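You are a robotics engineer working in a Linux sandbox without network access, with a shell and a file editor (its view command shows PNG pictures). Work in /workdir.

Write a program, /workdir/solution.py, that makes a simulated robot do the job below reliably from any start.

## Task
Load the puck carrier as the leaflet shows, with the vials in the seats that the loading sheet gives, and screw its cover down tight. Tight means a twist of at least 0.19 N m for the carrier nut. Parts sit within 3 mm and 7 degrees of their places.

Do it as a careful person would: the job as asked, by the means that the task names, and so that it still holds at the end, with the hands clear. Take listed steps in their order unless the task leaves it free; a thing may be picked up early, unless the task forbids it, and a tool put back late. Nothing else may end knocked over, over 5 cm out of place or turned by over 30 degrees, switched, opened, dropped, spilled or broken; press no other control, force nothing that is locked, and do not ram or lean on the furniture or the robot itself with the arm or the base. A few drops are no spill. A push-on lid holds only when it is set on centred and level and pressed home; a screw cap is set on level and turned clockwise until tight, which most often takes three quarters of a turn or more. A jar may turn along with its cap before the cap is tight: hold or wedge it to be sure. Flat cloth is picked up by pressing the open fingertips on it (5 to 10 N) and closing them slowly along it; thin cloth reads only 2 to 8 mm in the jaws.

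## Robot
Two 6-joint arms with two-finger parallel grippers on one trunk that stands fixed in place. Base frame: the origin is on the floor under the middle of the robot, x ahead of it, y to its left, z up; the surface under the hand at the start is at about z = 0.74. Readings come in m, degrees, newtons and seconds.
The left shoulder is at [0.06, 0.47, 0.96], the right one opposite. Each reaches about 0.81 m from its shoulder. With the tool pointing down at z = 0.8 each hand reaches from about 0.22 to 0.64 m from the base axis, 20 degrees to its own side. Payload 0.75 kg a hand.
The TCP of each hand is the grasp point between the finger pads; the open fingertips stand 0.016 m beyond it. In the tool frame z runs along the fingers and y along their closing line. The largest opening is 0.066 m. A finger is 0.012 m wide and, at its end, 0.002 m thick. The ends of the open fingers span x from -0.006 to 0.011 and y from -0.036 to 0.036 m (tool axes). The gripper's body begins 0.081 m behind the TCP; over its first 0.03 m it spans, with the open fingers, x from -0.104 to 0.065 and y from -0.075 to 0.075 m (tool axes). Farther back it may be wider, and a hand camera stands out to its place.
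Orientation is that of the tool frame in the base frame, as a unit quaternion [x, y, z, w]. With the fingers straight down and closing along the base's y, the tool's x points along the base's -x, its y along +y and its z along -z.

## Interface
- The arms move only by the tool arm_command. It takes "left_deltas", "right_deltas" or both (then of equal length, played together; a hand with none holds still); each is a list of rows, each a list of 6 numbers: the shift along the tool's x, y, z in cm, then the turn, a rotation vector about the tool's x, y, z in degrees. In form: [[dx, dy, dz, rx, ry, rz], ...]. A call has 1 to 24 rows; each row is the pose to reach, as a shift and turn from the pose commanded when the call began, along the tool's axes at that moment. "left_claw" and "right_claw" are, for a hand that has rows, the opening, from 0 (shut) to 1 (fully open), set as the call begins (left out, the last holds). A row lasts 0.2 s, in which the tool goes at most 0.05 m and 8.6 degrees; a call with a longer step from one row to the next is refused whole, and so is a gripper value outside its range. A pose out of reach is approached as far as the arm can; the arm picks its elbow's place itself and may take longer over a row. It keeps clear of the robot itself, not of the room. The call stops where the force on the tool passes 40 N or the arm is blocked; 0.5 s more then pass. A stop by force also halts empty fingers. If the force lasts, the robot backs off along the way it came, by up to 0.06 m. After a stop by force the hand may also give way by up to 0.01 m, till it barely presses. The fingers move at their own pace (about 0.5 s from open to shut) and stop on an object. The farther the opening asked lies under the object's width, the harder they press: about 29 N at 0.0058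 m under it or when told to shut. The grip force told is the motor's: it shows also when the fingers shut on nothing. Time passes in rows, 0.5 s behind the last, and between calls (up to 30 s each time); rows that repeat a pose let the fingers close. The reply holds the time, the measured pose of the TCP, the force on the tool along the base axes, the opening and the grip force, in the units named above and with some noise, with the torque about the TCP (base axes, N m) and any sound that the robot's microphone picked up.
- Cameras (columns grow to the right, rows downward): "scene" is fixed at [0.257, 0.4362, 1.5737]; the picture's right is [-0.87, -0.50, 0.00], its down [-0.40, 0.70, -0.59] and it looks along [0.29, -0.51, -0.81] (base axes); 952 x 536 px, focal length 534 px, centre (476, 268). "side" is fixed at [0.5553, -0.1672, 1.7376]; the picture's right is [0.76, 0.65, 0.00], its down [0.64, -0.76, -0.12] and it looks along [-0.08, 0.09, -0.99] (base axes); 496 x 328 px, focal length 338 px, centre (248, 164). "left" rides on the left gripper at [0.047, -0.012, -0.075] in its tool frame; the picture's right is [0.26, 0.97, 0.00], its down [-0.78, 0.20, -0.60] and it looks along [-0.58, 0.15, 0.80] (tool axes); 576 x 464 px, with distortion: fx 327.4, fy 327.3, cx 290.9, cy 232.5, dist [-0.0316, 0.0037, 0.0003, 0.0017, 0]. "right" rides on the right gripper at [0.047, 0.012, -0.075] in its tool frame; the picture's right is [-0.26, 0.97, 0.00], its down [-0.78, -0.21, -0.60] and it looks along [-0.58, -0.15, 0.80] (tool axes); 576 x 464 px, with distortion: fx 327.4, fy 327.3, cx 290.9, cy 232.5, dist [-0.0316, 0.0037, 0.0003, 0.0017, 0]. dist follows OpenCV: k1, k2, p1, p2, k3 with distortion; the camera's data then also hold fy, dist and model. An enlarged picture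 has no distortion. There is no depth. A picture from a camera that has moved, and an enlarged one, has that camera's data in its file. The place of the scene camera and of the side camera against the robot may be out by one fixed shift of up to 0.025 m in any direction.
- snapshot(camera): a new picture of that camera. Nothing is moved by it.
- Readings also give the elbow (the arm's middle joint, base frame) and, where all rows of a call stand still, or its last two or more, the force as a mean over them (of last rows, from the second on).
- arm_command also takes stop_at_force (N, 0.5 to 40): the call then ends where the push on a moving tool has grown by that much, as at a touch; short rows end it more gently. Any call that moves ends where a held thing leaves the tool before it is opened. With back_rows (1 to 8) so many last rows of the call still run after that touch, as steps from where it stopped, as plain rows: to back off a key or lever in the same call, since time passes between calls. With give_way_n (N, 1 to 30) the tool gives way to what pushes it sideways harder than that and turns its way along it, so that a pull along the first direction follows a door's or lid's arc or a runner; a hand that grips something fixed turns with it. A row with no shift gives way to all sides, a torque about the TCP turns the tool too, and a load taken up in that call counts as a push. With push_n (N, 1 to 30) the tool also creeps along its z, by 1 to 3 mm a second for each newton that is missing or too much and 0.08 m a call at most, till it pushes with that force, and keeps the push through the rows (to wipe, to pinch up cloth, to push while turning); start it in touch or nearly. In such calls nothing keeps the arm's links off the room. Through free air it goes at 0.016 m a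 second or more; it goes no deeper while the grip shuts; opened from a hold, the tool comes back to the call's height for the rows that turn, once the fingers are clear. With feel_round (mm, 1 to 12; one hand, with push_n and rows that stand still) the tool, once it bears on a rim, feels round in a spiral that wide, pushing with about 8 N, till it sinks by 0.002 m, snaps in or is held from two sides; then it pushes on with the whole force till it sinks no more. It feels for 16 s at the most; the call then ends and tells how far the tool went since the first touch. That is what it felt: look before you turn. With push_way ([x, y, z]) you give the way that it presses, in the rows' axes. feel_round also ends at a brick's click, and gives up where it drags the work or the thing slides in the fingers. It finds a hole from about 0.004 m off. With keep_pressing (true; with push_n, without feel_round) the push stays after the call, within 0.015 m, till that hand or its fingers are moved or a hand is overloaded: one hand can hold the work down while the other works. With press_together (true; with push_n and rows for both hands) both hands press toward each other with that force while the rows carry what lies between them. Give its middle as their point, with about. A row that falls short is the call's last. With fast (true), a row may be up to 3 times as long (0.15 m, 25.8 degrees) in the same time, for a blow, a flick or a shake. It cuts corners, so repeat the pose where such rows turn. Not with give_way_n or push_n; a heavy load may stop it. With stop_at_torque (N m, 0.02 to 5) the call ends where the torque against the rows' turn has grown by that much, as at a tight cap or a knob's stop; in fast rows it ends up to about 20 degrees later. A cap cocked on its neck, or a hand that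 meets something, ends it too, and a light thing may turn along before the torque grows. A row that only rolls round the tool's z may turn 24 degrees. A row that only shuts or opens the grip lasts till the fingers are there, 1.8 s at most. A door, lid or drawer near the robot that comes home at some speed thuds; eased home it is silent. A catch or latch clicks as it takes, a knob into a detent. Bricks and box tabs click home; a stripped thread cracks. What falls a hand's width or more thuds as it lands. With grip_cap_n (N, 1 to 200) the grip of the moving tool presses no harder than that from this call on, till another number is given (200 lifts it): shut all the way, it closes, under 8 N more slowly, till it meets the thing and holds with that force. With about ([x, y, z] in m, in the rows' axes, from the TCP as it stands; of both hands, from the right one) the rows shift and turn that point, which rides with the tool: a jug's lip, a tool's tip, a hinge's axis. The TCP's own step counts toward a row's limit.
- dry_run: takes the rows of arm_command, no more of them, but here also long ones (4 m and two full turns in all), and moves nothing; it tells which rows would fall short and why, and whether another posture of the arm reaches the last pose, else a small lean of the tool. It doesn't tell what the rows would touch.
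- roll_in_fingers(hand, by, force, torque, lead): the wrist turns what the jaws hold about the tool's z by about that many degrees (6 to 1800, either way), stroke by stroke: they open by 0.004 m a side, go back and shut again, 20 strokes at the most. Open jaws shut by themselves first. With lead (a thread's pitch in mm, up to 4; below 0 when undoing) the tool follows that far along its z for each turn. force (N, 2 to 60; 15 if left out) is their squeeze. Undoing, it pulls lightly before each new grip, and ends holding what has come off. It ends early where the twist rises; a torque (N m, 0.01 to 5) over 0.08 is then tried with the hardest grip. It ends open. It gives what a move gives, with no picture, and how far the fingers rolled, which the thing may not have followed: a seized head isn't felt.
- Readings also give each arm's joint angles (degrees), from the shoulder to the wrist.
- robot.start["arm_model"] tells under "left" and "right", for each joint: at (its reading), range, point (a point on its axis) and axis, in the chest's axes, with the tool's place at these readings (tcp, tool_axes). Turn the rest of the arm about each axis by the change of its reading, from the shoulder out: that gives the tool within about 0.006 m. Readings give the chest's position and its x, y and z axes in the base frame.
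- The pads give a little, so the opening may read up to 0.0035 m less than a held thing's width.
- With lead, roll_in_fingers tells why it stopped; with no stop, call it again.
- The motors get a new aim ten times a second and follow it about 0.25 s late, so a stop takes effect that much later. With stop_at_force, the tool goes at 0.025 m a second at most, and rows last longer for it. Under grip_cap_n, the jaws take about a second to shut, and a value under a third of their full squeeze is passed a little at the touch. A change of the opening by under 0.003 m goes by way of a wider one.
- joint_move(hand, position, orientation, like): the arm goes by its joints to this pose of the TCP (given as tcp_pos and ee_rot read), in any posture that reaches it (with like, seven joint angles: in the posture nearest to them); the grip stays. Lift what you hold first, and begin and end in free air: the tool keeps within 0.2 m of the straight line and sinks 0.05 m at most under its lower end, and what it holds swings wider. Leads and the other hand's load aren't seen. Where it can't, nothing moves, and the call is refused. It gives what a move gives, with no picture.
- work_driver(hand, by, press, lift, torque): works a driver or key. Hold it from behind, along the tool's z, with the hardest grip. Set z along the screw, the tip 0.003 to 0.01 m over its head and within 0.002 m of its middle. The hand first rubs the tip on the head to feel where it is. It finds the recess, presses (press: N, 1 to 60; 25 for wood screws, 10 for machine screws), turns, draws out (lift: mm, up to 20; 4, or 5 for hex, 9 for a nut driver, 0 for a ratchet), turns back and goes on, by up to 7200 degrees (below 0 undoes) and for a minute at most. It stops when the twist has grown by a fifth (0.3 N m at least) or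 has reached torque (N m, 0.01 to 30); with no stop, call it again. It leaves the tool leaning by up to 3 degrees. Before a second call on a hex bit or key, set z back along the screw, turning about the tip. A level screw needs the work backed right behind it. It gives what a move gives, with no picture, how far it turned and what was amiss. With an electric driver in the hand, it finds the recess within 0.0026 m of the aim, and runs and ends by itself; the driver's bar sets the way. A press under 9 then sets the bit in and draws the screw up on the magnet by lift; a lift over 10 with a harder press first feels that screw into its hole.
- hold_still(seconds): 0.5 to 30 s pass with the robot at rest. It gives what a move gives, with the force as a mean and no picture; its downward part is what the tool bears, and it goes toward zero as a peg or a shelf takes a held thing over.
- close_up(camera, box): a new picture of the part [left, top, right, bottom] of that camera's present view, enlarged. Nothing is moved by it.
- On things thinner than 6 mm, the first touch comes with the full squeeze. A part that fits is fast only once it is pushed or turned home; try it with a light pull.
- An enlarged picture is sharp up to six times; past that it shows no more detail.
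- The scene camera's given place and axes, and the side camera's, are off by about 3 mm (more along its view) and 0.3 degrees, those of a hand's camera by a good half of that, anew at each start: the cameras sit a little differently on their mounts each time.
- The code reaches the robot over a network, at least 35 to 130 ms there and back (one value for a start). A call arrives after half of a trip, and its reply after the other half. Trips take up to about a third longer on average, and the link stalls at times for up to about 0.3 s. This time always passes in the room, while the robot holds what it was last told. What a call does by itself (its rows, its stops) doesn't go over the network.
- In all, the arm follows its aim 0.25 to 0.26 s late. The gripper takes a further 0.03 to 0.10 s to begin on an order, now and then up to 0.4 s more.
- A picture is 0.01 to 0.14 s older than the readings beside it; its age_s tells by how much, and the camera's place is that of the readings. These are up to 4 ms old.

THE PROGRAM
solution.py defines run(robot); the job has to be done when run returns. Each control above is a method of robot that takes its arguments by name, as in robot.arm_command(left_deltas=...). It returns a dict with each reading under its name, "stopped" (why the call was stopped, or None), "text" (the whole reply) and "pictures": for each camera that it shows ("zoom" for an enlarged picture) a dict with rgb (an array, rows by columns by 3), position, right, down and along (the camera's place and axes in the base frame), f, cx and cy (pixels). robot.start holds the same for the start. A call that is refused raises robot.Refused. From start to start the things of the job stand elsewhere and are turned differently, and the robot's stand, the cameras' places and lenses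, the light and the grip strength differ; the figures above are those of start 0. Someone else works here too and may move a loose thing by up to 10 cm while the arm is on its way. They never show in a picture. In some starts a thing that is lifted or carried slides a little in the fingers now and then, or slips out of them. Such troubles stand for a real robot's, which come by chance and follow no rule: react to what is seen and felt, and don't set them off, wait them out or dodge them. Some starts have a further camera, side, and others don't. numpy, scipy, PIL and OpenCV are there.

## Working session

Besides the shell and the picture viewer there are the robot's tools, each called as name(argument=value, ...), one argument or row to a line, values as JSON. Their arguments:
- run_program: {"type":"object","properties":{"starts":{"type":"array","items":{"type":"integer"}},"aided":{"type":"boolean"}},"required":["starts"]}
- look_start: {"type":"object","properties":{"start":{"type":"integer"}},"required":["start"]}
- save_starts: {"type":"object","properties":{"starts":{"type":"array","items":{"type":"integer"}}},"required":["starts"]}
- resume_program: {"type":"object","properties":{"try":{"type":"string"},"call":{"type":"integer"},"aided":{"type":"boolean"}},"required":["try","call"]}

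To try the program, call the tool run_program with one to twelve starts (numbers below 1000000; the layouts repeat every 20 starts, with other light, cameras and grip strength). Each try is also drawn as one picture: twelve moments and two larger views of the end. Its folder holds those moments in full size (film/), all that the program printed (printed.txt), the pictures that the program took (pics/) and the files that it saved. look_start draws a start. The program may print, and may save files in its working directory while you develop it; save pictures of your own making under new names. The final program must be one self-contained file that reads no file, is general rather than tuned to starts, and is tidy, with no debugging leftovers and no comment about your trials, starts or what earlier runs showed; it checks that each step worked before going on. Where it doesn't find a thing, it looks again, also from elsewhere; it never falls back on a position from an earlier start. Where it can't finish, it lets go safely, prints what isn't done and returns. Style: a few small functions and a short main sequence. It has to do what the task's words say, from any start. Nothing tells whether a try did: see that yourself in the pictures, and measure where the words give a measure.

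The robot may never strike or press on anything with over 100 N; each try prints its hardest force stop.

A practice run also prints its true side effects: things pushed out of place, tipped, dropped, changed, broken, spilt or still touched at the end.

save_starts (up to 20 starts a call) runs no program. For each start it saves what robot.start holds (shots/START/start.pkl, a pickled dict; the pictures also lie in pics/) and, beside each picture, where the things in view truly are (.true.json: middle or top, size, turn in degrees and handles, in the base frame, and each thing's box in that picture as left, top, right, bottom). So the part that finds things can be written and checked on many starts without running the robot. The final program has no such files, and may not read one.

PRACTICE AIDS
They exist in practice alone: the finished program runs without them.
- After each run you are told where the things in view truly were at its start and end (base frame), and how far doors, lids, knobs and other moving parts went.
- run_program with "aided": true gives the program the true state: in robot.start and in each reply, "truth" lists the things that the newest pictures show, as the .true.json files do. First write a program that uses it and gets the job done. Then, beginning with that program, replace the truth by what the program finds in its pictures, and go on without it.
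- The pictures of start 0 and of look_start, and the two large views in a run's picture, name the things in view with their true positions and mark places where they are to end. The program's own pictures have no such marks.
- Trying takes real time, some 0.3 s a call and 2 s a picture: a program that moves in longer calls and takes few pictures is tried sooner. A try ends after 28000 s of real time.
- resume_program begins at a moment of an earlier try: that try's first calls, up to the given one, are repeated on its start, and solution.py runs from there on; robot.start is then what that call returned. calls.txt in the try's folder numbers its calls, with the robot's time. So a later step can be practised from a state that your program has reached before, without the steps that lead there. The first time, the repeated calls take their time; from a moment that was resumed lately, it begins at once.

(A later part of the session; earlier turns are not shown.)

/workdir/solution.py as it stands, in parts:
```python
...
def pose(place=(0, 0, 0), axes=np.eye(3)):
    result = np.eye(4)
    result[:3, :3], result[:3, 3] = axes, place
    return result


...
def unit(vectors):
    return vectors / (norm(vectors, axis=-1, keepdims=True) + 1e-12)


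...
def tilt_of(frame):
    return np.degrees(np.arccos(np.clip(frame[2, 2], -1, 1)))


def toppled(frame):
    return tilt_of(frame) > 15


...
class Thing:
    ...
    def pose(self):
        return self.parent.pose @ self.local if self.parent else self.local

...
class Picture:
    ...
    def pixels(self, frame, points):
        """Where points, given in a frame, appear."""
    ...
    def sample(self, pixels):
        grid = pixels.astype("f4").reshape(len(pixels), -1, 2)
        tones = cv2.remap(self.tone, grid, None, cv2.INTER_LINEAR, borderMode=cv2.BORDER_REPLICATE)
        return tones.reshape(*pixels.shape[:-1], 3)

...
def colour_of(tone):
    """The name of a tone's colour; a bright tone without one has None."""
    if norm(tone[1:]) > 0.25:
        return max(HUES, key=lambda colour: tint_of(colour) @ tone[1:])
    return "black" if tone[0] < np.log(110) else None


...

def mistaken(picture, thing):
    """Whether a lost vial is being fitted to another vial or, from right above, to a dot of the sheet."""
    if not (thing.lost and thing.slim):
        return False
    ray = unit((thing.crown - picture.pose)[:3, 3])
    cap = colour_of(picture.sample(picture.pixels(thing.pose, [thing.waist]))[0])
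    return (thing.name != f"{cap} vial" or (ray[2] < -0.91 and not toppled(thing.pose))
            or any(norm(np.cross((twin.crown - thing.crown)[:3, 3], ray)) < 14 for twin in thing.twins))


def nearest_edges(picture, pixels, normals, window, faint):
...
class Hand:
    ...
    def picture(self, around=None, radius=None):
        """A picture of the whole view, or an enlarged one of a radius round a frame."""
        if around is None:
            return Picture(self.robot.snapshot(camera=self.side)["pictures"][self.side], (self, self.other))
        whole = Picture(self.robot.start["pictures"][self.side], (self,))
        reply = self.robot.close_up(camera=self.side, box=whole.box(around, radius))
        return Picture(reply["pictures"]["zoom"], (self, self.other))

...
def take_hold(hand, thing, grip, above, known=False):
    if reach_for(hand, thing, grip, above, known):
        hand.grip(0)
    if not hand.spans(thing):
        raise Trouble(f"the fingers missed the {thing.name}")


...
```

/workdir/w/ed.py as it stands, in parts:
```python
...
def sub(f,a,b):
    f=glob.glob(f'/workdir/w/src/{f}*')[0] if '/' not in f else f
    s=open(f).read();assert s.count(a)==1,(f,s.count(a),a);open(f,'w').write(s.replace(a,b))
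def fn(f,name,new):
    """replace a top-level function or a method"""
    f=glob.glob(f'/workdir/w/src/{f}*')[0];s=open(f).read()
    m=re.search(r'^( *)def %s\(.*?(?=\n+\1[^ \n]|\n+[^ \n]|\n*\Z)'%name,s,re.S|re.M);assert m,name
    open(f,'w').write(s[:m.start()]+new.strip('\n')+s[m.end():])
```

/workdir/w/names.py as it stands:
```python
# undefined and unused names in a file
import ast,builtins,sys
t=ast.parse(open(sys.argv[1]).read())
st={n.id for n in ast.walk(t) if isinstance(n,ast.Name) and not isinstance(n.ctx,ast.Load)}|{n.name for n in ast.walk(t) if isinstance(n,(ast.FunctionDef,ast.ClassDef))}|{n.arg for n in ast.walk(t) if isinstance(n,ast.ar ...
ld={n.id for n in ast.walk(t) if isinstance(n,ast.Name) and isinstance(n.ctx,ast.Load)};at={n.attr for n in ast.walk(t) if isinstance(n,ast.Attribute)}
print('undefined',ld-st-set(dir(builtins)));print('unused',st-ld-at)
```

```bash
cd /workdir && cat w/src/50_finding* w/src/60_handling*
```

```text
# ---------------------------------------------------------------- finding things

FAR_END = 680  # the hands reach no farther ahead; what shows beyond is a drawing on the leaflet
LEDGES = (6, 24, 42, 62)  # heights over the table near which a fallen thing may come to rest


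def resting_poses(thing, height):
    """Poses in which a thing may have come to rest under its last place, so high over the table."""
    ground = flat(*thing.crown[:2, 3], TABLE + height, yaw_of(thing.pose))
    postures = [pose(axes=turn("y", -tilt)) @ pose(-UP * thing.face) for tilt in thing.tilts]
    return [ground @ raised(posture, -apply(posture, thing.edges[:, :3])[:, 2].min()) for posture in postures]


def search(picture, thing, reach, swing):
    """The best rating and pose of a resting thing; one that is lost may rest at any height and tilt."""
    last, results = thing.pose, []
    for guesses in [resting_poses(thing, height) for height in LEDGES] if thing.lost else [[last]]:
        for guess in guesses:
            thing.pose, tilt = guess, 5 if toppled(guess) else thing.radius / 50
            spread = (15, 15, 10, tilt, tilt) if picture.hands else (20, 20, 8, 0.3, 0.3)
            near = 30 if thing.slim and 15 < tilt_of(guess) < 60 else reach  # a vial leans only in its slot
            results.append(locate(picture, thing, near, swing, (*spread, 0.1 if thing.round else 10)))
        if any(rating > GOOD for rating, _ in results):
            break
    thing.pose = last
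    return max(results, key=lambda result: result[0])


def survey(robot, thing, reach):
    """Search round a thing's last place with the fixed cameras, for a hand to have a closer look."""
    best, found = 0.8 * FOUND, thing.pose
    for camera in sorted({"scene", "side"} & set(robot.start["pictures"])):
        whole = Picture(robot.start["pictures"][camera])
        reply = robot.close_up(camera=camera, box=whole.box(thing.pose, reach + thing.radius))
        rating, seen = search(Picture(reply["pictures"]["zoom"]), thing, reach, 180)
        if rating > best and seen[0, 3] < FAR_END:
            best, found = rating, seen if thing.lost else flat(*seen[:2, 3], thing.pose[2, 3], yaw_of(seen))
        if best > GOOD and not thing.lost:
            break
    thing.pose = found


def calibrate(hand):
    """Find how the hand's camera sits on its mount from the open fingers in its picture."""
    fingers = make_fingers(hand.opening)
    for turned in (0, 25, -25):
        hand.move(hand.pose @ flat(0, 0, 0, turned))
        picture = hand.picture()
        picture.hands, results = (), []
        for x, y in itertools.product((-2, 2), repeat=2):
            fingers.pose = hand.pose @ flat(x, y, 0)
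            results.append((fit([picture], fingers, (4, 4, 3, 0.15, 0.15, 0.15), slack=3), fingers.pose))
        rating, seen = max(results, key=lambda result: result[0])
        if rating > FOUND:
            hand.mount = inv(seen) @ picture.pose
            return
    raise Trouble(f"the {hand.side} camera does not show its fingers")


def look(hand, thing, reach=20, swing=6):
    """Update a resting thing's pose from where the hand is; give the picture, or None if unseen."""
    picture = hand.picture()
    rating, seen = search(picture, thing, reach, swing)
    if rating < (GOOD if thing.slim else FOUND):  # the few edges of a slim thing may fit by chance
        return None
    thing.pose, thing.lost = seen if thing.round else hand.level(seen), False
    picture.pose = hand.pose @ hand.mount
    return picture


def viewpoint(hand, frame, distance, lean, aside=0):
    views = [backed(grasp(frame[:3, 3], hand.bearing(frame) + aside, more), distance) for more in range(lean, 60, 3)]
    return next((view for view in views if hand.spare_reach(view) > 10), views[-1])


def find(hand, thing):
    """Look for a resting thing from well above it, from other sides and with the fixed cameras."""
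    for aside, reach in ((0, 130), (25, 130), (-25, 400), (0, 0)):
        hand.travel(viewpoint(hand, thing.crown, 100 + 0.5 * thing.radius, 5, aside))
        picture = not thing.lost and look(hand, thing, 40, 12) or look(hand, thing, 120, 180)
        if picture:
            return picture
        if reach:
            hand.park()
            hand.other.park()
            survey(hand.robot, thing, reach)
    raise Trouble(f"the {thing.name} is not to be seen")


def approach(hand, thing, hover, known=False):
    """Bring the hand to hover(), a pose by a resting thing, and see the thing from there."""
    for attempt in range(3):
        if attempt or not known:
            find(hand, thing)
        for _ in range(3):
            hand.travel(hover())
            picture = look(hand, thing)
            if not picture:
                break
            if norm(step_of(inv(hand.pose) @ hover())) < 8:
                return picture
    raise Trouble(f"the hand does not get to the {thing.name}")


def read_colours(hand, thing, points):
    """The colours round some points of a thing, each seen alike from two viewpoints."""
    votes = [Counter() for _ in points]
    for distance, aside in ((190, 0), (225, 0), (210, -20), (210, 20), (170, 0)):
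        picture = approach(hand, thing, lambda: viewpoint(hand, thing.pose, distance, 0, aside), any(votes))
        for point, vote in zip(points, votes):
            ring = arc(point, 2, 8)[:, :3]
            if in_sight(picture, thing, ring).all():
                vote[colour_of(np.median(picture.sample(picture.pixels(thing.pose, ring)), axis=0))] += 1
        if all(max(vote.values(), default=0) >= 2 for vote in votes):
            return [max(vote, key=vote.get) for vote in votes]
    raise Trouble(f"the colours on the {thing.name} cannot be made out")


def read_board(hand, board):
    """Note the vials that stand on the board, and give the sheet's (puck, seat, colour) entries."""
    caps = [apply(slot, (0, 0, VIAL_TOP - 3)) for slot in SLOTS]
    dots = [apply(diagram, (*seat, 0)) for diagram in DIAGRAMS for seat in SEATS]
    rings = [apply(diagram, (32, 0, 0)) for diagram in DIAGRAMS]
    colours = iter(read_colours(hand, board, caps + dots + rings))
    caps, dots, rings = [[next(colours) for _ in points] for points in (caps, dots, rings)]
    if set(rings) != set(WELLS) or any(dots.count(colour) > caps.count(colour) for colour in dots if colour):
        raise Trouble("the sheet does not read as a load of these pucks and vials")
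    for slot, colour in zip(SLOTS, caps):
        if colour:
            vial = make_vial(colour)
            vial.attach(board, slot)
            vial.depot = board.pose @ flat(0, -50, BOARD_TOP, 180)
    return [(*place, colour) for place, colour in zip(itertools.product(rings, SEATS), dots) if colour]


# ---------------------------------------------------------------- handling things

SETTLED = (0.5, 0.5, 0.3, 0.2, 0.2, 0.7)  # how unsure the pose of a thing is that sits in its place
BODY_CORNERS = [(65, 0, -64), (-104, 0, -81)]  # what comes lowest when a gripper leans either way


def clearance(tool, opening, things):
    """The least gap that a gripper's fingers, camera and body leave to the boards and to some things' rods."""
    gaps = list(apply(tool, BODY_CORNERS)[:, 2] - TABLE - BOARD_TOP)
    for thing in things:
        for x, y, radius, bottom, top in thing.rods:
            points = apply(inv(tool) @ thing.pose, np.linspace((x, y, bottom), (x, y, top), 12))
            to_camera = norm(points - np.clip(points, (51, -8, -81), (51, 8, -81)), axis=1) - 17
            to_body = np.maximum(points[:, 2] + 78, norm(points[:, :2], axis=1) - 130)
            gaps.append(np.min([finger_gap(points, opening), to_camera, to_body]) - radius)
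    return min(gaps)


def leaning(hand, frame, least):
    """A grasp of a frame's origin that leans along its x no more than the arm's reach asks for."""
    tools = [frame @ grasp((0, 0, 0), 0, lean) for lean in range(least, 45, 4)]
    return next((tool for tool in tools if hand.spare_reach(tool) > 0), tools[-1])


def reach_for(hand, thing, grip, above, known):
    """Lower the open fingers round a thing to grip(), a pose of the tool; tell if they get there."""
    def hover():  # the camera of a hand that leans far sees the thing only from farther back
        tool = raised(grip(), above)
        return pose(tool[:3, 2] * (5, 5, 0) * min(tilt_of(tool) - 140, 0)) @ tool

    approach(hand, thing.root(), hover, known)
    goal = grip()
    hand.grip(thing.width + 16)
    hand.move(raised(goal, above - 5))
    leeway = (hand.opening - thing.width) / 5
    for height, within in ((16, leeway), (7, leeway + 1), (0, 1.1)):
        target = apply(raised(goal, height), PINCH)
        hand.settle(PINCH, target, within)
        if norm(target - apply(hand.pose, PINCH)) > within + 2.5:
            return False
    return True


def take_hold(hand, thing, grip, above, known=False):
    if reach_for(hand, thing, grip, above, known):
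        hand.grip(0)
    if not hand.spans(thing):
        raise Trouble(f"the fingers missed the {thing.name}")


def let_go(hand, rise, gap=7):
    """Open the fingers a little, draw them up, and only then open them wide."""
    hand.grip(hand.opening + gap)
    hand.steer(PINCH, apply(hand.pose, PINCH) + UP * rise)
    hand.grip(WIDE_OPEN)


def pick_up(hand, thing, grip, known=False):
    if thing.parent is hand:
        return
    take_hold(hand, thing, grip, 28, known)
    thing.attach(hand)
    if thing.depot is None:
        thing.depot = thing.pose
    hand.steer(thing.local[:3, 3], thing.pose[:3, 3] + UP * 40, pace=4)
    if not hand.spans(thing):
        raise Trouble(f"the {thing.name} slipped from the fingers")


def set_down(hand, thing, posture=np.eye(4)):
    """Lower a held thing by feel onto its depot and let go of it."""
    foot, place = thing.local[:3, 3], thing.depot @ posture
    hand.travel(raised(place, 25) @ inv(thing.local))
    for _ in range(12):
        left = hand.steer(foot, np.r_[place[:2, 3], thing.pose[2, 3] - 4])
        if left[2] < -2 and hand.force > 5:
            break
    hand.relax(left)
    thing.attach(None)
    thing.pose = place
    let_go(hand, 45, gap=16)


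def stand_by(hand, thing, home, local, rank=0):
    """Post the idle hand where its camera has the freest view, or a lesser one, of a thing over its place."""
    def hidden(view):
        points, eye = apply(raised(place, 16), thing.edges[:, :3]), view @ hand.mount
        return round(6 * np.any([behind_rods(apply(inv(each.pose), points), (inv(each.pose) @ eye)[:3, 3], each.rods)
                                 for each in home.root().family() if each is not thing], axis=0).mean())

    place, outward = home.pose @ local, -np.sign(hand.shoulder[1])
    views = [viewpoint(hand, raised(place, 10), 180, 24, outward * aside) @ pose((80, 0, 0))
             for aside in (0, 15, 30, 45)]
    hand.travel(sorted(views, key=hidden)[rank])


def watch(hand, home, thing):
    """A picture from the idle hand, with the camera placed by how the thing's home shows in it."""
    carrier = home.root()
    middle = pose((thing.pose + home.pose + carrier.pose)[:3, 3] / 3)
    picture = hand.picture(middle, max(thing.radius + 30, 90))
    rating, seen = search(picture, carrier, 45, 12)
    if rating < FOUND:
        return None
    picture.pose = carrier.pose @ inv(seen) @ picture.pose
    believed = home.pose
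    if fit([picture], home, SETTLED, slack=0.8, alone=True) > FOUND:
        picture.pose = believed @ inv(home.pose) @ picture.pose
    home.pose = believed
    return picture


def sight(hand, thing, home, blind):
    """Measure with both cameras where a thing is against its home, and tell whether it was seen.

    Blind means that the thing hides its home from the camera of the hand that holds it.
    """
    own = None if blind else look(hand, home.root())
    if own:
        fit([own], home, SETTLED, slack=0.8, alone=True)
    pictures = [picture for picture in (own, watch(hand.other, home, thing)) if picture]
    for picture in pictures:
        picture.blockers += home.root().family()
    held, guess, results = thing.parent is hand, thing.local, [(FOUND, thing.pose)]
    reach = 30 if held and not own else 6
    for pivot in (0, 10, -10, 20, -20) if held else (0,):  # a held thing may have swung between the pads
        for picture in pictures:
            thing.local = pose(PINCH, turn("y", pivot)) @ pose(-PINCH) @ guess
            thing.pose = locate(picture, thing, reach, 10 * (not thing.round), (*[reach / 3] * 3, 3, 3, 3))[1]
            results.append((fit(pictures, thing, (2, 2, 2, 3, 3, 2)) - abs(pivot) / 300, thing.pose))
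        rating, thing.pose = max(results, key=lambda result: result[0])
        if rating > GOOD:
            break
    return rating > FOUND


def sightings(hand, thing, home, local, blind=False):
    """Yield how a thing is shifted and turned against a pose on its home, as seen from post after post."""
    guess = thing.local
    for rank in range(3):
        if rank:
            stand_by(hand.other, thing, home, local, rank)
        thing.local = guess
        if sight(hand, thing, home, blind):
            yield step_of(inv(home.pose @ local) @ thing.pose)


def offset(hand, thing, home, local, blind=False):
    """The first sighting of a thing that is held or is on its home."""
    if thing.parent is hand and not hand.spans(thing):
        raise Trouble(f"the {thing.name} slipped from the fingers")
    off = next(sightings(hand, thing, home, local, blind), None)
    if off is None:
        raise Trouble(f"the {thing.name} is not to be seen at its place")
    return off


def line_up(hand, thing, home, local, blind, turning):
    """Bring a held thing to a pose just over its home, checking by eye until it is there."""
    for _ in range(5):
        off, goal = offset(hand, thing, home, local, blind), home.pose @ local
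        askew = norm(off[3:5]) > 2.2 if thing.round else norm(off[3:5]) > 1.3 or abs(off[5]) > 50 / thing.radius
        if askew and turning:
            hand.move(raised(goal, 6) @ inv(thing.local), pace=8)
        close = norm(off[:2]) < 2.5 and abs(off[2]) < 8 and not (askew and turning)
        hand.settle(thing.local[:3, 3], goal[:3, 3], 0.55 if close else 1.3)
        if close:
            return


def ease_in(hand, thing, goal):
    """Lower a held thing in short steps through a pose where it may catch."""
    before = np.inf
    for _ in range(6):
        height = thing.pose[2, 3] - goal[2, 3]
        if height < -3:
            return
        hand.steer(thing.local[:3, 3], raised(goal, height - (3.5 if height < before - 1.2 else 1))[:3, 3])
        before = height


def get_through(hand, thing, home, mouth, blind, threaded):
    """Take a held thing past a point of its home where it may catch, and see that it got by."""
    for attempt in range(5):
        line_up(hand, thing, home, raised(mouth, 3), blind, turning=attempt or not threaded)
        ease_in(hand, thing, home.pose @ mouth)
        off = offset(hand, thing, home, mouth, blind)
        if off[2] < -0.8 and norm(off[3:5]) < (7 if thing.round else 2.6):
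            return
        hand.settle(thing.local[:3, 3], raised(home.pose @ mouth, 7)[:3, 3], 3)
        if not thing.round:  # a wide thing that catches tips towards the side where it has room
            mouth = mouth @ pose((np.clip(off[4] / 4, -0.8, 0.8), 0, 0))
    raise Trouble(f"the {thing.name} does not go in")


def put_in(hand, thing, home, local, mouths, blind=False):
    """Carry a held thing to its place on its home, by way of the points over it where it may catch."""
    stand_by(hand.other, thing, home, local)
    hand.travel(raised(home.pose @ local @ pose(mouths[0]), 20) @ inv(thing.local))
    for passed, mouth in enumerate(mouths):
        get_through(hand, thing, home, local @ pose(mouth), blind, threaded=passed)
    hand.push(thing.local[:3, 3], raised(home.pose @ local, -6)[:3, 3])


def sits(hand, thing, home, local):
    """Tell by eye whether a thing is down in its place."""
    thing.attach(home, local)
    return any(norm(off[:2]) < 3 and -5 < off[2] < 2.8 and norm(off[3:5]) < (6.5 if thing.round else 3.5)
               for off in sightings(hand, thing, home, local))


def leave(hand, thing, home, local):
    """Let go of a thing, draw the hand up and check that the thing sits in its place."""
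    thing.attach(None)
    let_go(hand, 45)
    if not sits(hand, thing, home, local):
        thing.attach(None)
        raise Trouble(f"the {thing.name} does not sit in its place")


def draw_back(hand, unload=False):
    """After a trouble, note what the hand has lost, let go of what it does not carry, and lift it."""
    for thing in hand.children:
        if not hand.spans(thing):
            thing.attach(None)
            thing.pose = resting_poses(thing, LEDGES[0])[0]
    rise = np.clip(TRAVEL_HEIGHT - hand.pose[2, 3], 0, 70)
    if not hand.children:
        return let_go(hand, rise)
    hand.steer(PINCH, apply(hand.pose, PINCH) + UP * rise)
    if unload:
        set_down(hand, hand.children[0])
```

```bash
cd /workdir && cat w/src/70_job* w/src/80_run*; cat w/build.sh; cat w/x_rec2.py
```

```text
# ---------------------------------------------------------------- the steps

WORK_SPOT = np.array([325.0, 5.0])  # where both hands reach the whole carrier from above
LEAD_IN = 4.8  # how far the nut slides onto the stud before its thread begins
STROKE_END = 142
FIRM_TWIST, LEAST_TWIST = 0.28, 0.23  # N m as read, which includes the wrist's own friction


def pull_carrier(hand, carrier, spot):
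    """Slide the carrier some way towards a spot, held low on its post with a pad facing the pull."""
    def merit(tool):
        facing = abs(tool[:2, 1] @ unit(spot - carrier.pose[:2, 3]))
        askew = 0 if carrier.children else np.degrees(np.arccos(min(facing, 1)))
        return (min(clearance(tool, 26, carrier.family()), 5) + min(hand.spare_reach(tool) - 2, 0)
                - askew / 8 + tilt_of(tool) / 10 - apply(tool, PINCH)[2] / 2.5)

    def grip():
        headings = hand.bearing(carrier.pose) + np.arange(-45, 46, 5) * (2 if carrier.children else 1)
        heights = [DECK + 28] if carrier.children else [DECK + 12, DECK + 28]
        return max((flat(*carrier.pose[:3, 3], heading) @ grasp((2, 0, z), 0, lean)
                    for z in heights for heading in headings for lean in range(10, 63, 4)), key=merit)

    take_hold(hand, carrier, grip, 70)
    way, held = spot - carrier.pose[:2, 3], inv(hand.pose) @ carrier.pose
    hand.push(PINCH, apply(hand.pose, PINCH) + np.r_[unit(way) * (min(norm(way), 120) + 30), 0], pace=7)
    carrier.pose = flat(*(hand.pose @ held)[:2, 3], TABLE, yaw_of(hand.pose @ held))
    let_go(hand, 70, gap=16)
    if not look(hand, carrier, 25, 60):
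        find(hand, carrier)


def draw_near(hand, carrier, lane, within):
    """Slide the carrier, hand over hand, along the lane between the boards to the work spot."""
    for _ in range(8):
        if norm(WORK_SPOT - carrier.pose[:2, 3]) < within:
            return
        if carrier.pose[0, 3] > 500:
            hand = min(hand, hand.other, key=lambda each: norm(each.shoulder - carrier.pose[:3, 3]))
        hand.other.park()
        pull_carrier(hand, carrier, np.array([WORK_SPOT[0] + 50, lane]) if carrier.pose[0, 3] > 450 else WORK_SPOT)
        hand = hand.other
    raise Trouble("the carrier does not come within reach")


def load_puck(hand, puck, carrier, well):
    def strain(held):
        return max(abs(hand.swing(place @ held) + 20) for place in (puck.pose, carrier.pose @ well))

    holds = [grasp(puck.waist, heading, 8) for heading in (0, 180)]
    pick_up(hand, puck, lambda: puck.pose @ min(holds, key=strain))
    mouths = [(x, 0, z - WELL_FLOOR) for x, z in ((-2.5, PIN_TOP), (-0.5, POST_TOP), (0.3, DECK))]
    put_in(hand, puck, carrier, well, mouths, blind=True)
    leave(hand, puck, carrier, well)


def load_vial(hand, vial, puck, seat):
    def grip():
        vial.pose = flat(*vial.pose[:3, 3], hand.bearing(vial.pose))
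        return leaning(hand, vial.pose @ pose(vial.waist), 20)

    def merit(local):
        tool = puck.pose @ local @ inv(vial.local)
        return (min(clearance(tool, 18, puck.root().family()), 6) + min(hand.spare_reach(raised(tool, 90)), 0)
                - abs(hand.swing(tool)) / 40)

    pick_up(hand, vial, grip, known=True)
    ahead = hand.bearing(puck.pose @ seat) - yaw_of(puck.pose)
    local = max((seat @ flat(0, 0, 0, ahead + aside) for aside in range(-80, 61, 10)), key=merit)
    stand_by(hand.other, vial, puck, seat)
    approach(hand, puck.root(), lambda: raised(puck.pose @ local, STUD_TOP - 4) @ inv(vial.local), known=True)
    put_in(hand, vial, puck, local, [UP * (PUCK_TOP - SEAT_FLOOR)])
    leave(hand, vial, puck, local)


def stand_up(hand, thing, neighbours):
    """Set a toppled thing upright on its depot; if the first hold is unfit for that, lay it out and take it anew."""
    def can_right(tool):
        return clearance(thing.depot @ inv(thing.pose) @ tool, 0, []) > 8

    def merit(tool):
        swing = abs(hand.swing(tool))
        return (min(clearance(tool, thing.width + 16, neighbours), 4) + min(hand.spare_reach(tool) - 5, 0)
                + min(120 - swing, 0) - swing / 40 + tilt_of(tool) / 10 + 6 * can_right(tool))

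    def grip(shares, headings, leans):
        capward = yaw_of(thing.pose @ pose(axes=turn("y", -90)))
        return max((grasp(apply(thing.pose, thing.waist * share) + UP * (1 + abs(lean) / 15), capward + heading, lean)
                    for share, heading, lean in itertools.product(shares, headings, leans)), key=merit)

    along = (0.6, 1, 0.2) if tilt_of(thing.pose) > 60 else (1,)
    pick_up(hand, thing, lambda: grip(along, (0, 180), range(-24, 33, 8)), known=True)
    if not can_right(hand.pose):
        set_down(hand, thing, pose((-thing.face, 0, thing.radius), turn("yz", (-90, 180))))
        pick_up(hand, thing, lambda: grip([0.95], [0], [-38]))
    thing.local = thing.local @ flat(0, 0, 0, 180 * (thing.local[1, 1] < 0))
    set_down(hand, thing)


def fit_cover(hand, cover, carrier, local):
    def handy_end(frame):
        return flat(0, 0, 0, 180 * (abs(wrap(yaw_of(frame) - hand.bearing(frame) + 30)) > 90))

    def grip():
        cover.pose = cover.pose @ handy_end(cover.pose)
        return leaning(hand, cover.pose @ pose(cover.waist), 20)

    pick_up(hand, cover, grip)
    carrier.faint, carrier.fading = cover.faint, 0.7  # from now on it shows through the cover
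    local = local @ handy_end(carrier.pose)
    put_in(hand, cover, carrier, local, [UP * (z - POST_TOP) for z in (STUD_TOP, PIN_TOP - 2)])
    leave(hand, cover, carrier, local)


def nut_grip(hand, nut):
    nut.pose = flat(*nut.pose[:3, 3], hand.bearing(nut.pose))
    return nut.pose @ grasp(nut.waist, 0, 0)


def set_nut(hand, nut, carrier, local):
    """Set the nut level on its stud and start its thread."""
    pick_up(hand, nut, lambda: nut_grip(hand, nut))
    local = local @ flat(0, 0, 0, hand.other.bearing(carrier.pose) - 170 - yaw_of(carrier.pose))
    put_in(hand, nut, carrier, local, [UP * LEAD_IN])
    hand.roll(STROKE_END - hand.joints[5], 12, sink=2, stop_at_torque=0.12)
    nut.attach(None)
    hand.grip(44)
    hand.roll(-hand.joints[5], 23)
    leave(hand, nut, carrier, local)


def tighten(hand):
    """Turn on in small steps until the twist is firm; give the greatest twist that lasted."""
    greatest = before = 0
    for _ in range(7):
        twist = hand.roll(4, 5)[f"{hand.side}_moment"][2]
        greatest, before = max(greatest, (before + twist) / 2), twist
        if greatest > FIRM_TWIST:
            break
    return greatest


def screw_down(hand, nut, carrier):
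    """Run the nut down its stud stroke by stroke and tighten it on the cover."""
    seat, twists = flat(0, 0, POST_TOP + COVER_TOP), [0]
    stand_by(hand.other, nut, carrier, seat)
    reach_for(hand, nut, lambda: nut_grip(hand, nut), 28, known=True)
    for _ in range(18):
        hand.grip(44)
        hand.roll(7 * len(twists) - STROKE_END - hand.joints[5], 23)
        height = offset(hand, nut, carrier, seat)[2]
        hand.settle(PINCH, apply(nut.pose, nut.waist), 1)
        hand.grip(0)
        if not hand.roll(STROKE_END - hand.joints[5], 12, sink=2, stop_at_torque=0.12)["stopped"]:
            continue
        if height > 2.8:
            hand.roll(-STROKE_END - hand.joints[5], 12)
            continue
        twists.append(tighten(hand))
        if max(twists) > (FIRM_TWIST if len(twists) < 6 else LEAST_TWIST):
            let_go(hand, 45)
            if sits(hand, nut, carrier, seat):
                return
            break
    raise Trouble("the nut does not get tight on the cover")


# ---------------------------------------------------------------- the job

def persist(hand, step, regain=None):
    """Carry out a step; after a trouble draw the hands back, regain the overview and begin it anew."""
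    for attempt in range(8):
        try:
            if attempt:
                draw_back(hand, unload=attempt > 1)
                draw_back(hand.other)
            if attempt and regain:
                regain()
            return step()
        except Trouble as trouble:
            print(f"Trouble: {trouble}.")
    raise Trouble("a step fails again and again")


def back_in_slot(hand, vial, board, slot):
    vial.attach(board, slot)
    picture = approach(hand, board, lambda: viewpoint(hand, vial.crown, 60, 5), known=True)
    return fit([picture], vial, (0.5, 0.5, 0.5, 2, 2, 0.1)) > GOOD


def retrieve(hand, thing, neighbours):
    """Find a thing that may have fallen, and stand it up if it has toppled."""
    thing.lost, thing.twins = True, [other for other in neighbours if other.name == thing.name]
    find(hand, thing)
    if toppled(thing.pose):
        stand_up(hand, thing, neighbours)


def install(step, hand, thing, home, local):
    """Get a thing into its place on its home, though it may slip or things may be moved."""
    def regain():
        carrier, last_seen = home.root(), thing.pose
        if hand.children:
            return find(hand.other, carrier)
        arrived = norm((last_seen - home.pose @ local)[:2, 3]) < 30
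        find(hand, carrier)
        draw_near(hand, carrier, WORK_SPOT[1], 45)
        if arrived:
            stand_by(hand.other, thing, home, local)
            find(hand, carrier)
        if (arrived and sits(hand, thing, home, local)) or (board and back_in_slot(hand, thing, board, slot)):
            return
        thing.attach(None)
        thing.pose = last_seen
        retrieve(hand, thing, neighbours)

    board, slot = thing.parent, thing.local
    neighbours = [other for other in thing.root().family() + home.root().family() if other is not thing]
    persist(hand, lambda: thing.parent is home or step(hand, thing, home, local), regain)


def take_stock(robot):
    """The parts, placed roughly by the fixed cameras; the faint ones are sought beside the pucks."""
    def place(thing, near, height, reach):
        thing.pose = flat(*np.mean([other.pose[:2, 3] for other in near] or [(500, 0)], axis=0), TABLE + height)
        survey(robot, thing, reach)
        return thing

    carrier, board = place(make_carrier(), [], 0, 400), place(make_board(), [], 0, 400)
    pucks = {colour: place(make_puck(colour), [], BOARD_TOP, 400) for colour in WELLS}
    cover = place(make_cover(), pucks.values(), BOARD_TOP + 7, 200)
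    nut = place(make_nut(), [cover, *pucks.values()], BOARD_TOP, 110)
    return carrier, board, pucks, cover, nut


def load_carrier(robot, left, right):
    """Do the job, yielding the name of each stage as it is done."""
    for hand in (left, right):
        hand.park()
        calibrate(hand)
    carrier, board, pucks, cover, nut = take_stock(robot)
    entries = persist(right, lambda: read_board(right, board))
    persist(right, lambda: draw_near(right, carrier, (board.pose[1, 3] + nut.pose[1, 3]) / 2, 22))
    for colour, puck in pucks.items():
        install(load_puck, left, puck, carrier, WELLS[colour])
    yield "pucks"
    for puck, seat, colour in entries:
        vial = next(vial for vial in board.children if vial.name == f"{colour} vial")
        install(load_vial, right, vial, pucks[puck], flat(*seat, SEAT_FLOOR))
    yield "vials"
    install(fit_cover, left, cover, carrier, flat(0, 0, POST_TOP))
    yield "cover"
    nut.depot = flat(*pucks["orange"].depot[:3, 3], -90)
    install(set_nut, left, nut, carrier, flat(0, 0, STUD_TOP - LEAD_IN))
    persist(left, lambda: screw_down(left, nut, carrier))
    yield "nut"


def run(robot):
    left, right = Hand(robot, "left"), Hand(robot, "right")
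    left.other, right.other = right, left
    to_do = ["pucks", "vials", "cover", "nut"]
    try:
        for stage in load_carrier(robot, left, right):
            to_do.remove(stage)
        print("The carrier is loaded and its nut is tight.")
    except (Trouble, robot.Refused) as trouble:
        print(f"Giving up, since {trouble}. Not done: {', '.join(to_do)}.")
    for hand in (left, right):
        with suppress(Trouble, robot.Refused):
            draw_back(hand, unload=True)
            hand.park()
#!/bin/bash
cd /workdir; cat w/src/[0-8]*.py > solution.py; [ "$1" = final ] || cat w/dev.py >> solution.py; python3 -c "import ast;ast.parse(open('solution.py').read())"
def load_carrier(robot,left,right):
    for hand in (left, right):
        hand.park();calibrate(hand)
    carrier, board, pucks, cover, nut = take_stock(robot)
    def cycle(hand,thing,grip,spoil,after):
        board_,slot=thing.parent,thing.local;nb=[o for o in thing.root().family()+[carrier] if o is not thing];first=[1]
        def regain():
            last=thing.pose
            if hand.children or board_ and back_in_slot(hand,thing,board_,slot): return
            thing.attach(None);thing.pose=last;retrieve(hand,thing,nb)
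        def step():
            if first:
                first.pop();spoil();_log('!! DROP',thing.name);hand.grip(hand.opening+8);hand.steer(PINCH,apply(hand.pose,PINCH)+UP*30);raise Trouble('test '+thing.name)
            pick_up(hand,thing,grip,known=True);after()
        persist(hand,step,regain)
    nut.depot=flat(380,150,TABLE,-90)
    def spoil():
        pick_up(left,nut,lambda:nut_grip(left,nut));left.settle(nut.local[:3,3],nut.pose[:3,3]+[3.5,2,-25],.7)
    0 and cycle(left,nut,lambda:nut_grip(left,nut),spoil,lambda:set_down(left,nut))
    left.park();read_board(right,board)
    vs=list(board.children)
    for i,(k,aside,shift) in enumerate([(0,0,0),(7,0,0),(2,0,0)]):
        vial=vs[k]
        def grip(aside=0):
            vial.pose = flat(*vial.pose[:3, 3], right.bearing(vial.pose)+aside)
            return leaning(right, vial.pose @ pose(vial.waist), 20)
        def spoil():
            if not shift:
                pick_up(right,vial,grip,known=True);return right.settle(vial.local[:3,3],vial.pose[:3,3]+[3,-3.5,0],.7)
            take_hold(right,vial,lambda:grip(aside),28,True);vial.attach(right);p=apply(right.pose,PINCH)
            right.settle(PINCH,p+UP*6,1);right.steer(PINCH,p+UP*2+shift*vial.pose[:3,0],3)
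        def after():
            vial.depot=flat(330,-200-40*i,TABLE,60);set_down(right,vial)
        cycle(right,vial,grip,spoil,after)
    yield 'pucks'
```

```bash
cd /workdir && cp -r w/src w/src_025 && cat w/ed.py && cat > w/e32.py <<'EOF'
exec(open('w/ed.py').read())
fn('30','mistaken','''def mistaken(picture, thing):
    """Whether a loose vial is being fitted to another vial or, end on, to a mere cap or dot of the sheet."""
    if thing.parent or not thing.slim:
        return False
    ray = unit((thing.crown - picture.pose)[:3, 3])
    cap = colour_of(picture.sample(picture.pixels(thing.pose, [thing.waist]))[0])
    end_on = abs(ray @ thing.pose[:3, 2]) > (0.91 if thing.lost and not toppled(thing.pose) else 0.97)
    return (thing.name != f"{cap} vial" or end_on
            or any(norm(np.cross((twin.crown - thing.crown)[:3, 3], ray)) < 14 for twin in thing.twins))
''')
sub('60','for height, within in ((16, leeway),','for height, within in ((above - 12, leeway),')
sub('60','take_hold(hand, thing, grip, 28, known)','take_hold(hand, thing, grip, 45 if tilt_of(thing.pose) > 60 else 28, known)')
EOF
python3 w/e32.py && diff -r w/src w/src_025; w/build.sh && python3 w/names.py solution.py; cat w/dev.py
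```

```text
import glob,re
def sub(f,a,b):
    f=glob.glob(f'/workdir/w/src/{f}*')[0] if '/' not in f else f
    s=open(f).read();assert s.count(a)==1,(f,s.count(a),a);open(f,'w').write(s.replace(a,b))
def fn(f,name,new):
    """replace a top-level function or a method"""
    f=glob.glob(f'/workdir/w/src/{f}*')[0];s=open(f).read()
    m=re.search(r'^( *)def %s\(.*?(?=\n+\1[^ \n]|\n+[^ \n]|\n*\Z)'%name,s,re.S|re.M);assert m,name
    open(f,'w').write(s[:m.start()]+new.strip('\n')+s[m.end():])
diff -r w/src/30_vision.py w/src_025/30_vision.py
136,137c136,137
<     """Whether a loose vial is being fitted to another vial or, end on, to a mere cap or dot of the sheet."""
<     if thing.parent or not thing.slim:
---
>     """Whether a lost vial is being fitted to another vial or, from right above, to a dot of the sheet."""
>     if not (thing.lost and thing.slim):
141,142c141
<     end_on = abs(ray @ thing.pose[:3, 2]) > (0.91 if thing.lost and not toppled(thing.pose) else 0.97)
<     return (thing.name != f"{cap} vial" or end_on
---
>     return (thing.name != f"{cap} vial" or (ray[2] < -0.91 and not toppled(thing.pose))
diff -r w/src/60_handling.py w/src_025/60_handling.py
38c38
<     for height, within in ((above - 12, leeway), (7, leeway + 1), (0, 1.1)):
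---
>     for height, within in ((16, leeway), (7, leeway + 1), (0, 1.1)):
63c63
<     take_hold(hand, thing, grip, 45 if tilt_of(thing.pose) > 60 else 28, known)
---
>     take_hold(hand, thing, grip, 28, known)
undefined set()
unused {'_restore', '_', 'kw', '__getattr__'}


# ================================================================ DEV
import os as _os, time as _time, pickle as _pickle, traceback as _tb
cv2.setNumThreads(1)
np.set_printoptions(precision=1,suppress=True,linewidth=250)
_D=dict(depth=0,clock=0,n=0,f=None,inloc=0,calls=[],k=0,robot=None)
def _log(*a): print('%6.1f'%_D['clock'],' '*_D['depth'],*a,file=_D['f'],flush=True)
def _v(a): return '['+' '.join('%.1f'%x for x in np.ravel(a))+']'
def _s(a):
    if isinstance(a,Thing): return a.name
    if isinstance(a,Hand): return a.side
    if isinstance(a,Picture): return 'P%d'%a.id
    if isinstance(a,np.ndarray): return _v([*a[:3,3],yaw_of(a),tilt_of(a)]) if a.shape==(4,4) else _v(a)
    if isinstance(a,float): return '%.2f'%a
    if isinstance(a,(list,tuple)): return '('+','.join(map(_s,a))+')'
    return '' if callable(a) else str(a)[:30]
_STEPS='install load_puck load_vial fit_cover set_nut screw_down recover regain'.split()
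def _trace(f,name):
    def g(*a,**k):
        _log(name,*map(_s,a),*(['@call',len(_D['calls']),_save(name,[x for x in a if not callable(x)],{})] if name in _STEPS else []));_D['depth']+=1
        try:
            r=f(*a,**k)
            if r is not None and not isinstance(r,Picture): _log('->',_s(r))
            return r
        except Exception as e:
            if not getattr(e,'logged',0): _log('!!',repr(e));e.logged=1
            raise
        finally: _D['depth']-=1
    return g
_pi=Picture.__init__
def _pinit(s,d,*a):
    _pi(s,d,*a);s.data=d;s.id=-1
    if not any(d is x for x in _D['robot'].start['pictures'].values()):
        _D['n']+=1;s.id=_D['n'];cv2.imwrite('raw/%03d.png'%s.id,d['rgb'][:,:,::-1])
Picture.__init__=_pinit
def _flatten(o,memo):
    if isinstance(o,(Thing,Hand,Picture)):
        if id(o) not in memo:
            d=memo[id(o)]={'@':type(o).__name__}
            d.update({k:_flatten(v,memo) for k,v in vars(o).items() if k not in('robot','tone','data','ov')})
        return memo[id(o)]
    if isinstance(o,(list,tuple)): return type(o)(_flatten(x,memo) for x in o)
    return o
def _save(name,a,k):
    _D['k']+=1;_pickle.dump((name,_flatten(a,{}),k),open('raw/c%04d.pkl'%_D['k'],'wb'));return 'c%d'%_D['k']
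def _draw(p,t,r,alone=False):
    if not hasattr(p,'ov'): p.ov={}
    p.ov[t.name]=(p.pixels(t.pose,outline(p,t,alone)[:,:3]),r)
    im=np.ascontiguousarray(p.data['rgb'][:,:,::-1]).copy()
    for i,(n,(Q,r)) in enumerate(p.ov.items()):
        c=[(0,255,0),(255,0,255),(0,0,255),(255,255,0)][i%4]
        for q in Q: cv2.circle(im,tuple(int(v) for v in q*16),10,c,-1,cv2.LINE_AA,4)
        cv2.putText(im,'%s %.2f'%(n,r),(4,im.shape[0]-8-18*i),0,.55,c,1,cv2.LINE_AA)
    cv2.imwrite('ov/%03d.jpg'%p.id,im)
_fit,_locate=fit,locate
def fit(ps,t,*a,**k):
    if _D['inloc']: return _fit(ps,t,*a,**k)
    c=_save('fit',(ps,t,*a),k);g=t.pose;r=_fit(ps,t,*a,**k)
    _log('fit',c,_s(ps),t.name,'r=%.2f'%r,'d',_v(step_of(inv(g)@t.pose)))
    for p in ps: _draw(p,t,r,k.get('alone',False))
    return r
def locate(p,t,*a,**k):
    c=_save('locate',(p,t,*a),k);g=t.pose;_D['inloc']=1;t0=_time.process_time()
    r,F=_locate(p,t,*a,**k);_D['inloc']=0
    _log('locate',c,_s(p),t.name,a[:2],'r=%.2f'%r,_s(F),'d',_v(step_of(inv(g)@F)),'%.1fs'%(_time.process_time()-t0))
    t.pose=F;_draw(p,t,r);t.pose=g
    return r,F
for _n in 'retrieve back_in_slot get_through offset sits draw_back set_down install stand_by ease_in set_nut tighten pull_carrier regain survey calibrate find approach read_board take_hold let_go pick_up sight line_up lower put_in leave draw_near load_puck load_vial fit_cover fit_nut screw_down seated recover stand_up find_vial feel_in give_up press_home check_load set_aside'.split():
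    if _n in globals(): globals()[_n]=_trace(globals()[_n],_n)
for _n in('settle','move','push'): setattr(Hand,_n,_trace(getattr(Hand,_n),_n))
_st=Hand.steer
def _steer(s,p,t,*a,**k):
    w=t-apply(s.pose,p);r=_st(s,p,t,*a,**k);_log('steer',_v(w),'left',_v(r),'F',_v(_D['calls'][-1][2][s.side+'_wrist_force']),'w %.1f'%s.opening,'pl',*(s.play[:3]*100).round().astype(int));return r
Hand.steer=_steer
class _R:
    def __init__(s,r): s.r=r;s.start=r.start;s.Refused=r.Refused
    def __getattr__(s,n):
        def f(**k):
            r=getattr(s.r,n)(**k);_D['clock']=r.get('clock',_D['clock'])
            _D['calls'].append((n,k,{a:b for a,b in r.items() if a!='pictures'}))
            extra=[l for l in r['text'].split('\n') if not l.startswith(('clock','left_','right_','chest','stops so far','left joints','right joints'))] if n not in('snapshot','close_up') else []
            if extra or r.get('stopped'): _log('TEXT',n,r.get('stopped'),extra)
            for h in('left','right'):
                if h+'_claw' in k: _log('claw call#%d'%len(_D['calls']),'%.1f -> %.1f'%(k[h+'_claw']*66,r[h+'_gripper_width']*1e3),r[h+'_gripper_force'])
            return r
        return f
_run=run
def run(robot):
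    for d in('raw','ov'): _os.makedirs(d,exist_ok=True)
    _D['f']=open('log.txt','w');_D['robot']=robot
    try: _run(_R(robot))
    except Trouble as e: print("TROUBLE",e)
    except Exception: _log(_tb.format_exc()[-900:]);print(_tb.format_exc()[-200:])
    finally: _pickle.dump(_D['calls'],open('calls.pkl','wb'));_log('cpu',_time.process_time())
def _restore(robot,run,k):
    name,a,kw=_pickle.load(open(f'/workdir/runs/{run}/raw/c%04d.pkl'%k,'rb'));memo={}
    st=dict(robot.start);st['pictures']={}
    for c in('left','right','scene','side'):
        try: r=robot.snapshot(camera=c);st['pictures'][c]=r['pictures'][c];st.update({x:y for x,y in r.items() if x!='pictures'})
        except robot.Refused: pass
    robot.start=st
    def un(o):
        if isinstance(o,dict) and '@' in o:
            if id(o) in memo or o['@']=='Picture': return memo.get(id(o))
            if o['@']=='Thing':
                w=o['name'].split();t=memo[id(o)]=globals()['make_'+w[-1]](*w[:1]*(w[-1] in('puck','vial')))
                for k in('parent','local','children','depot'): t.__dict__[k]=un(o[k])
                return t
            t=memo[id(o)]=Hand(robot,o['side'])
            for k in('skew','mount','trail','children','other'): t.__dict__[k]=un(o[k])
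            return t
        if isinstance(o,(list,tuple)): return type(o)(un(x) for x in o)
        return o
    return un(a)
```

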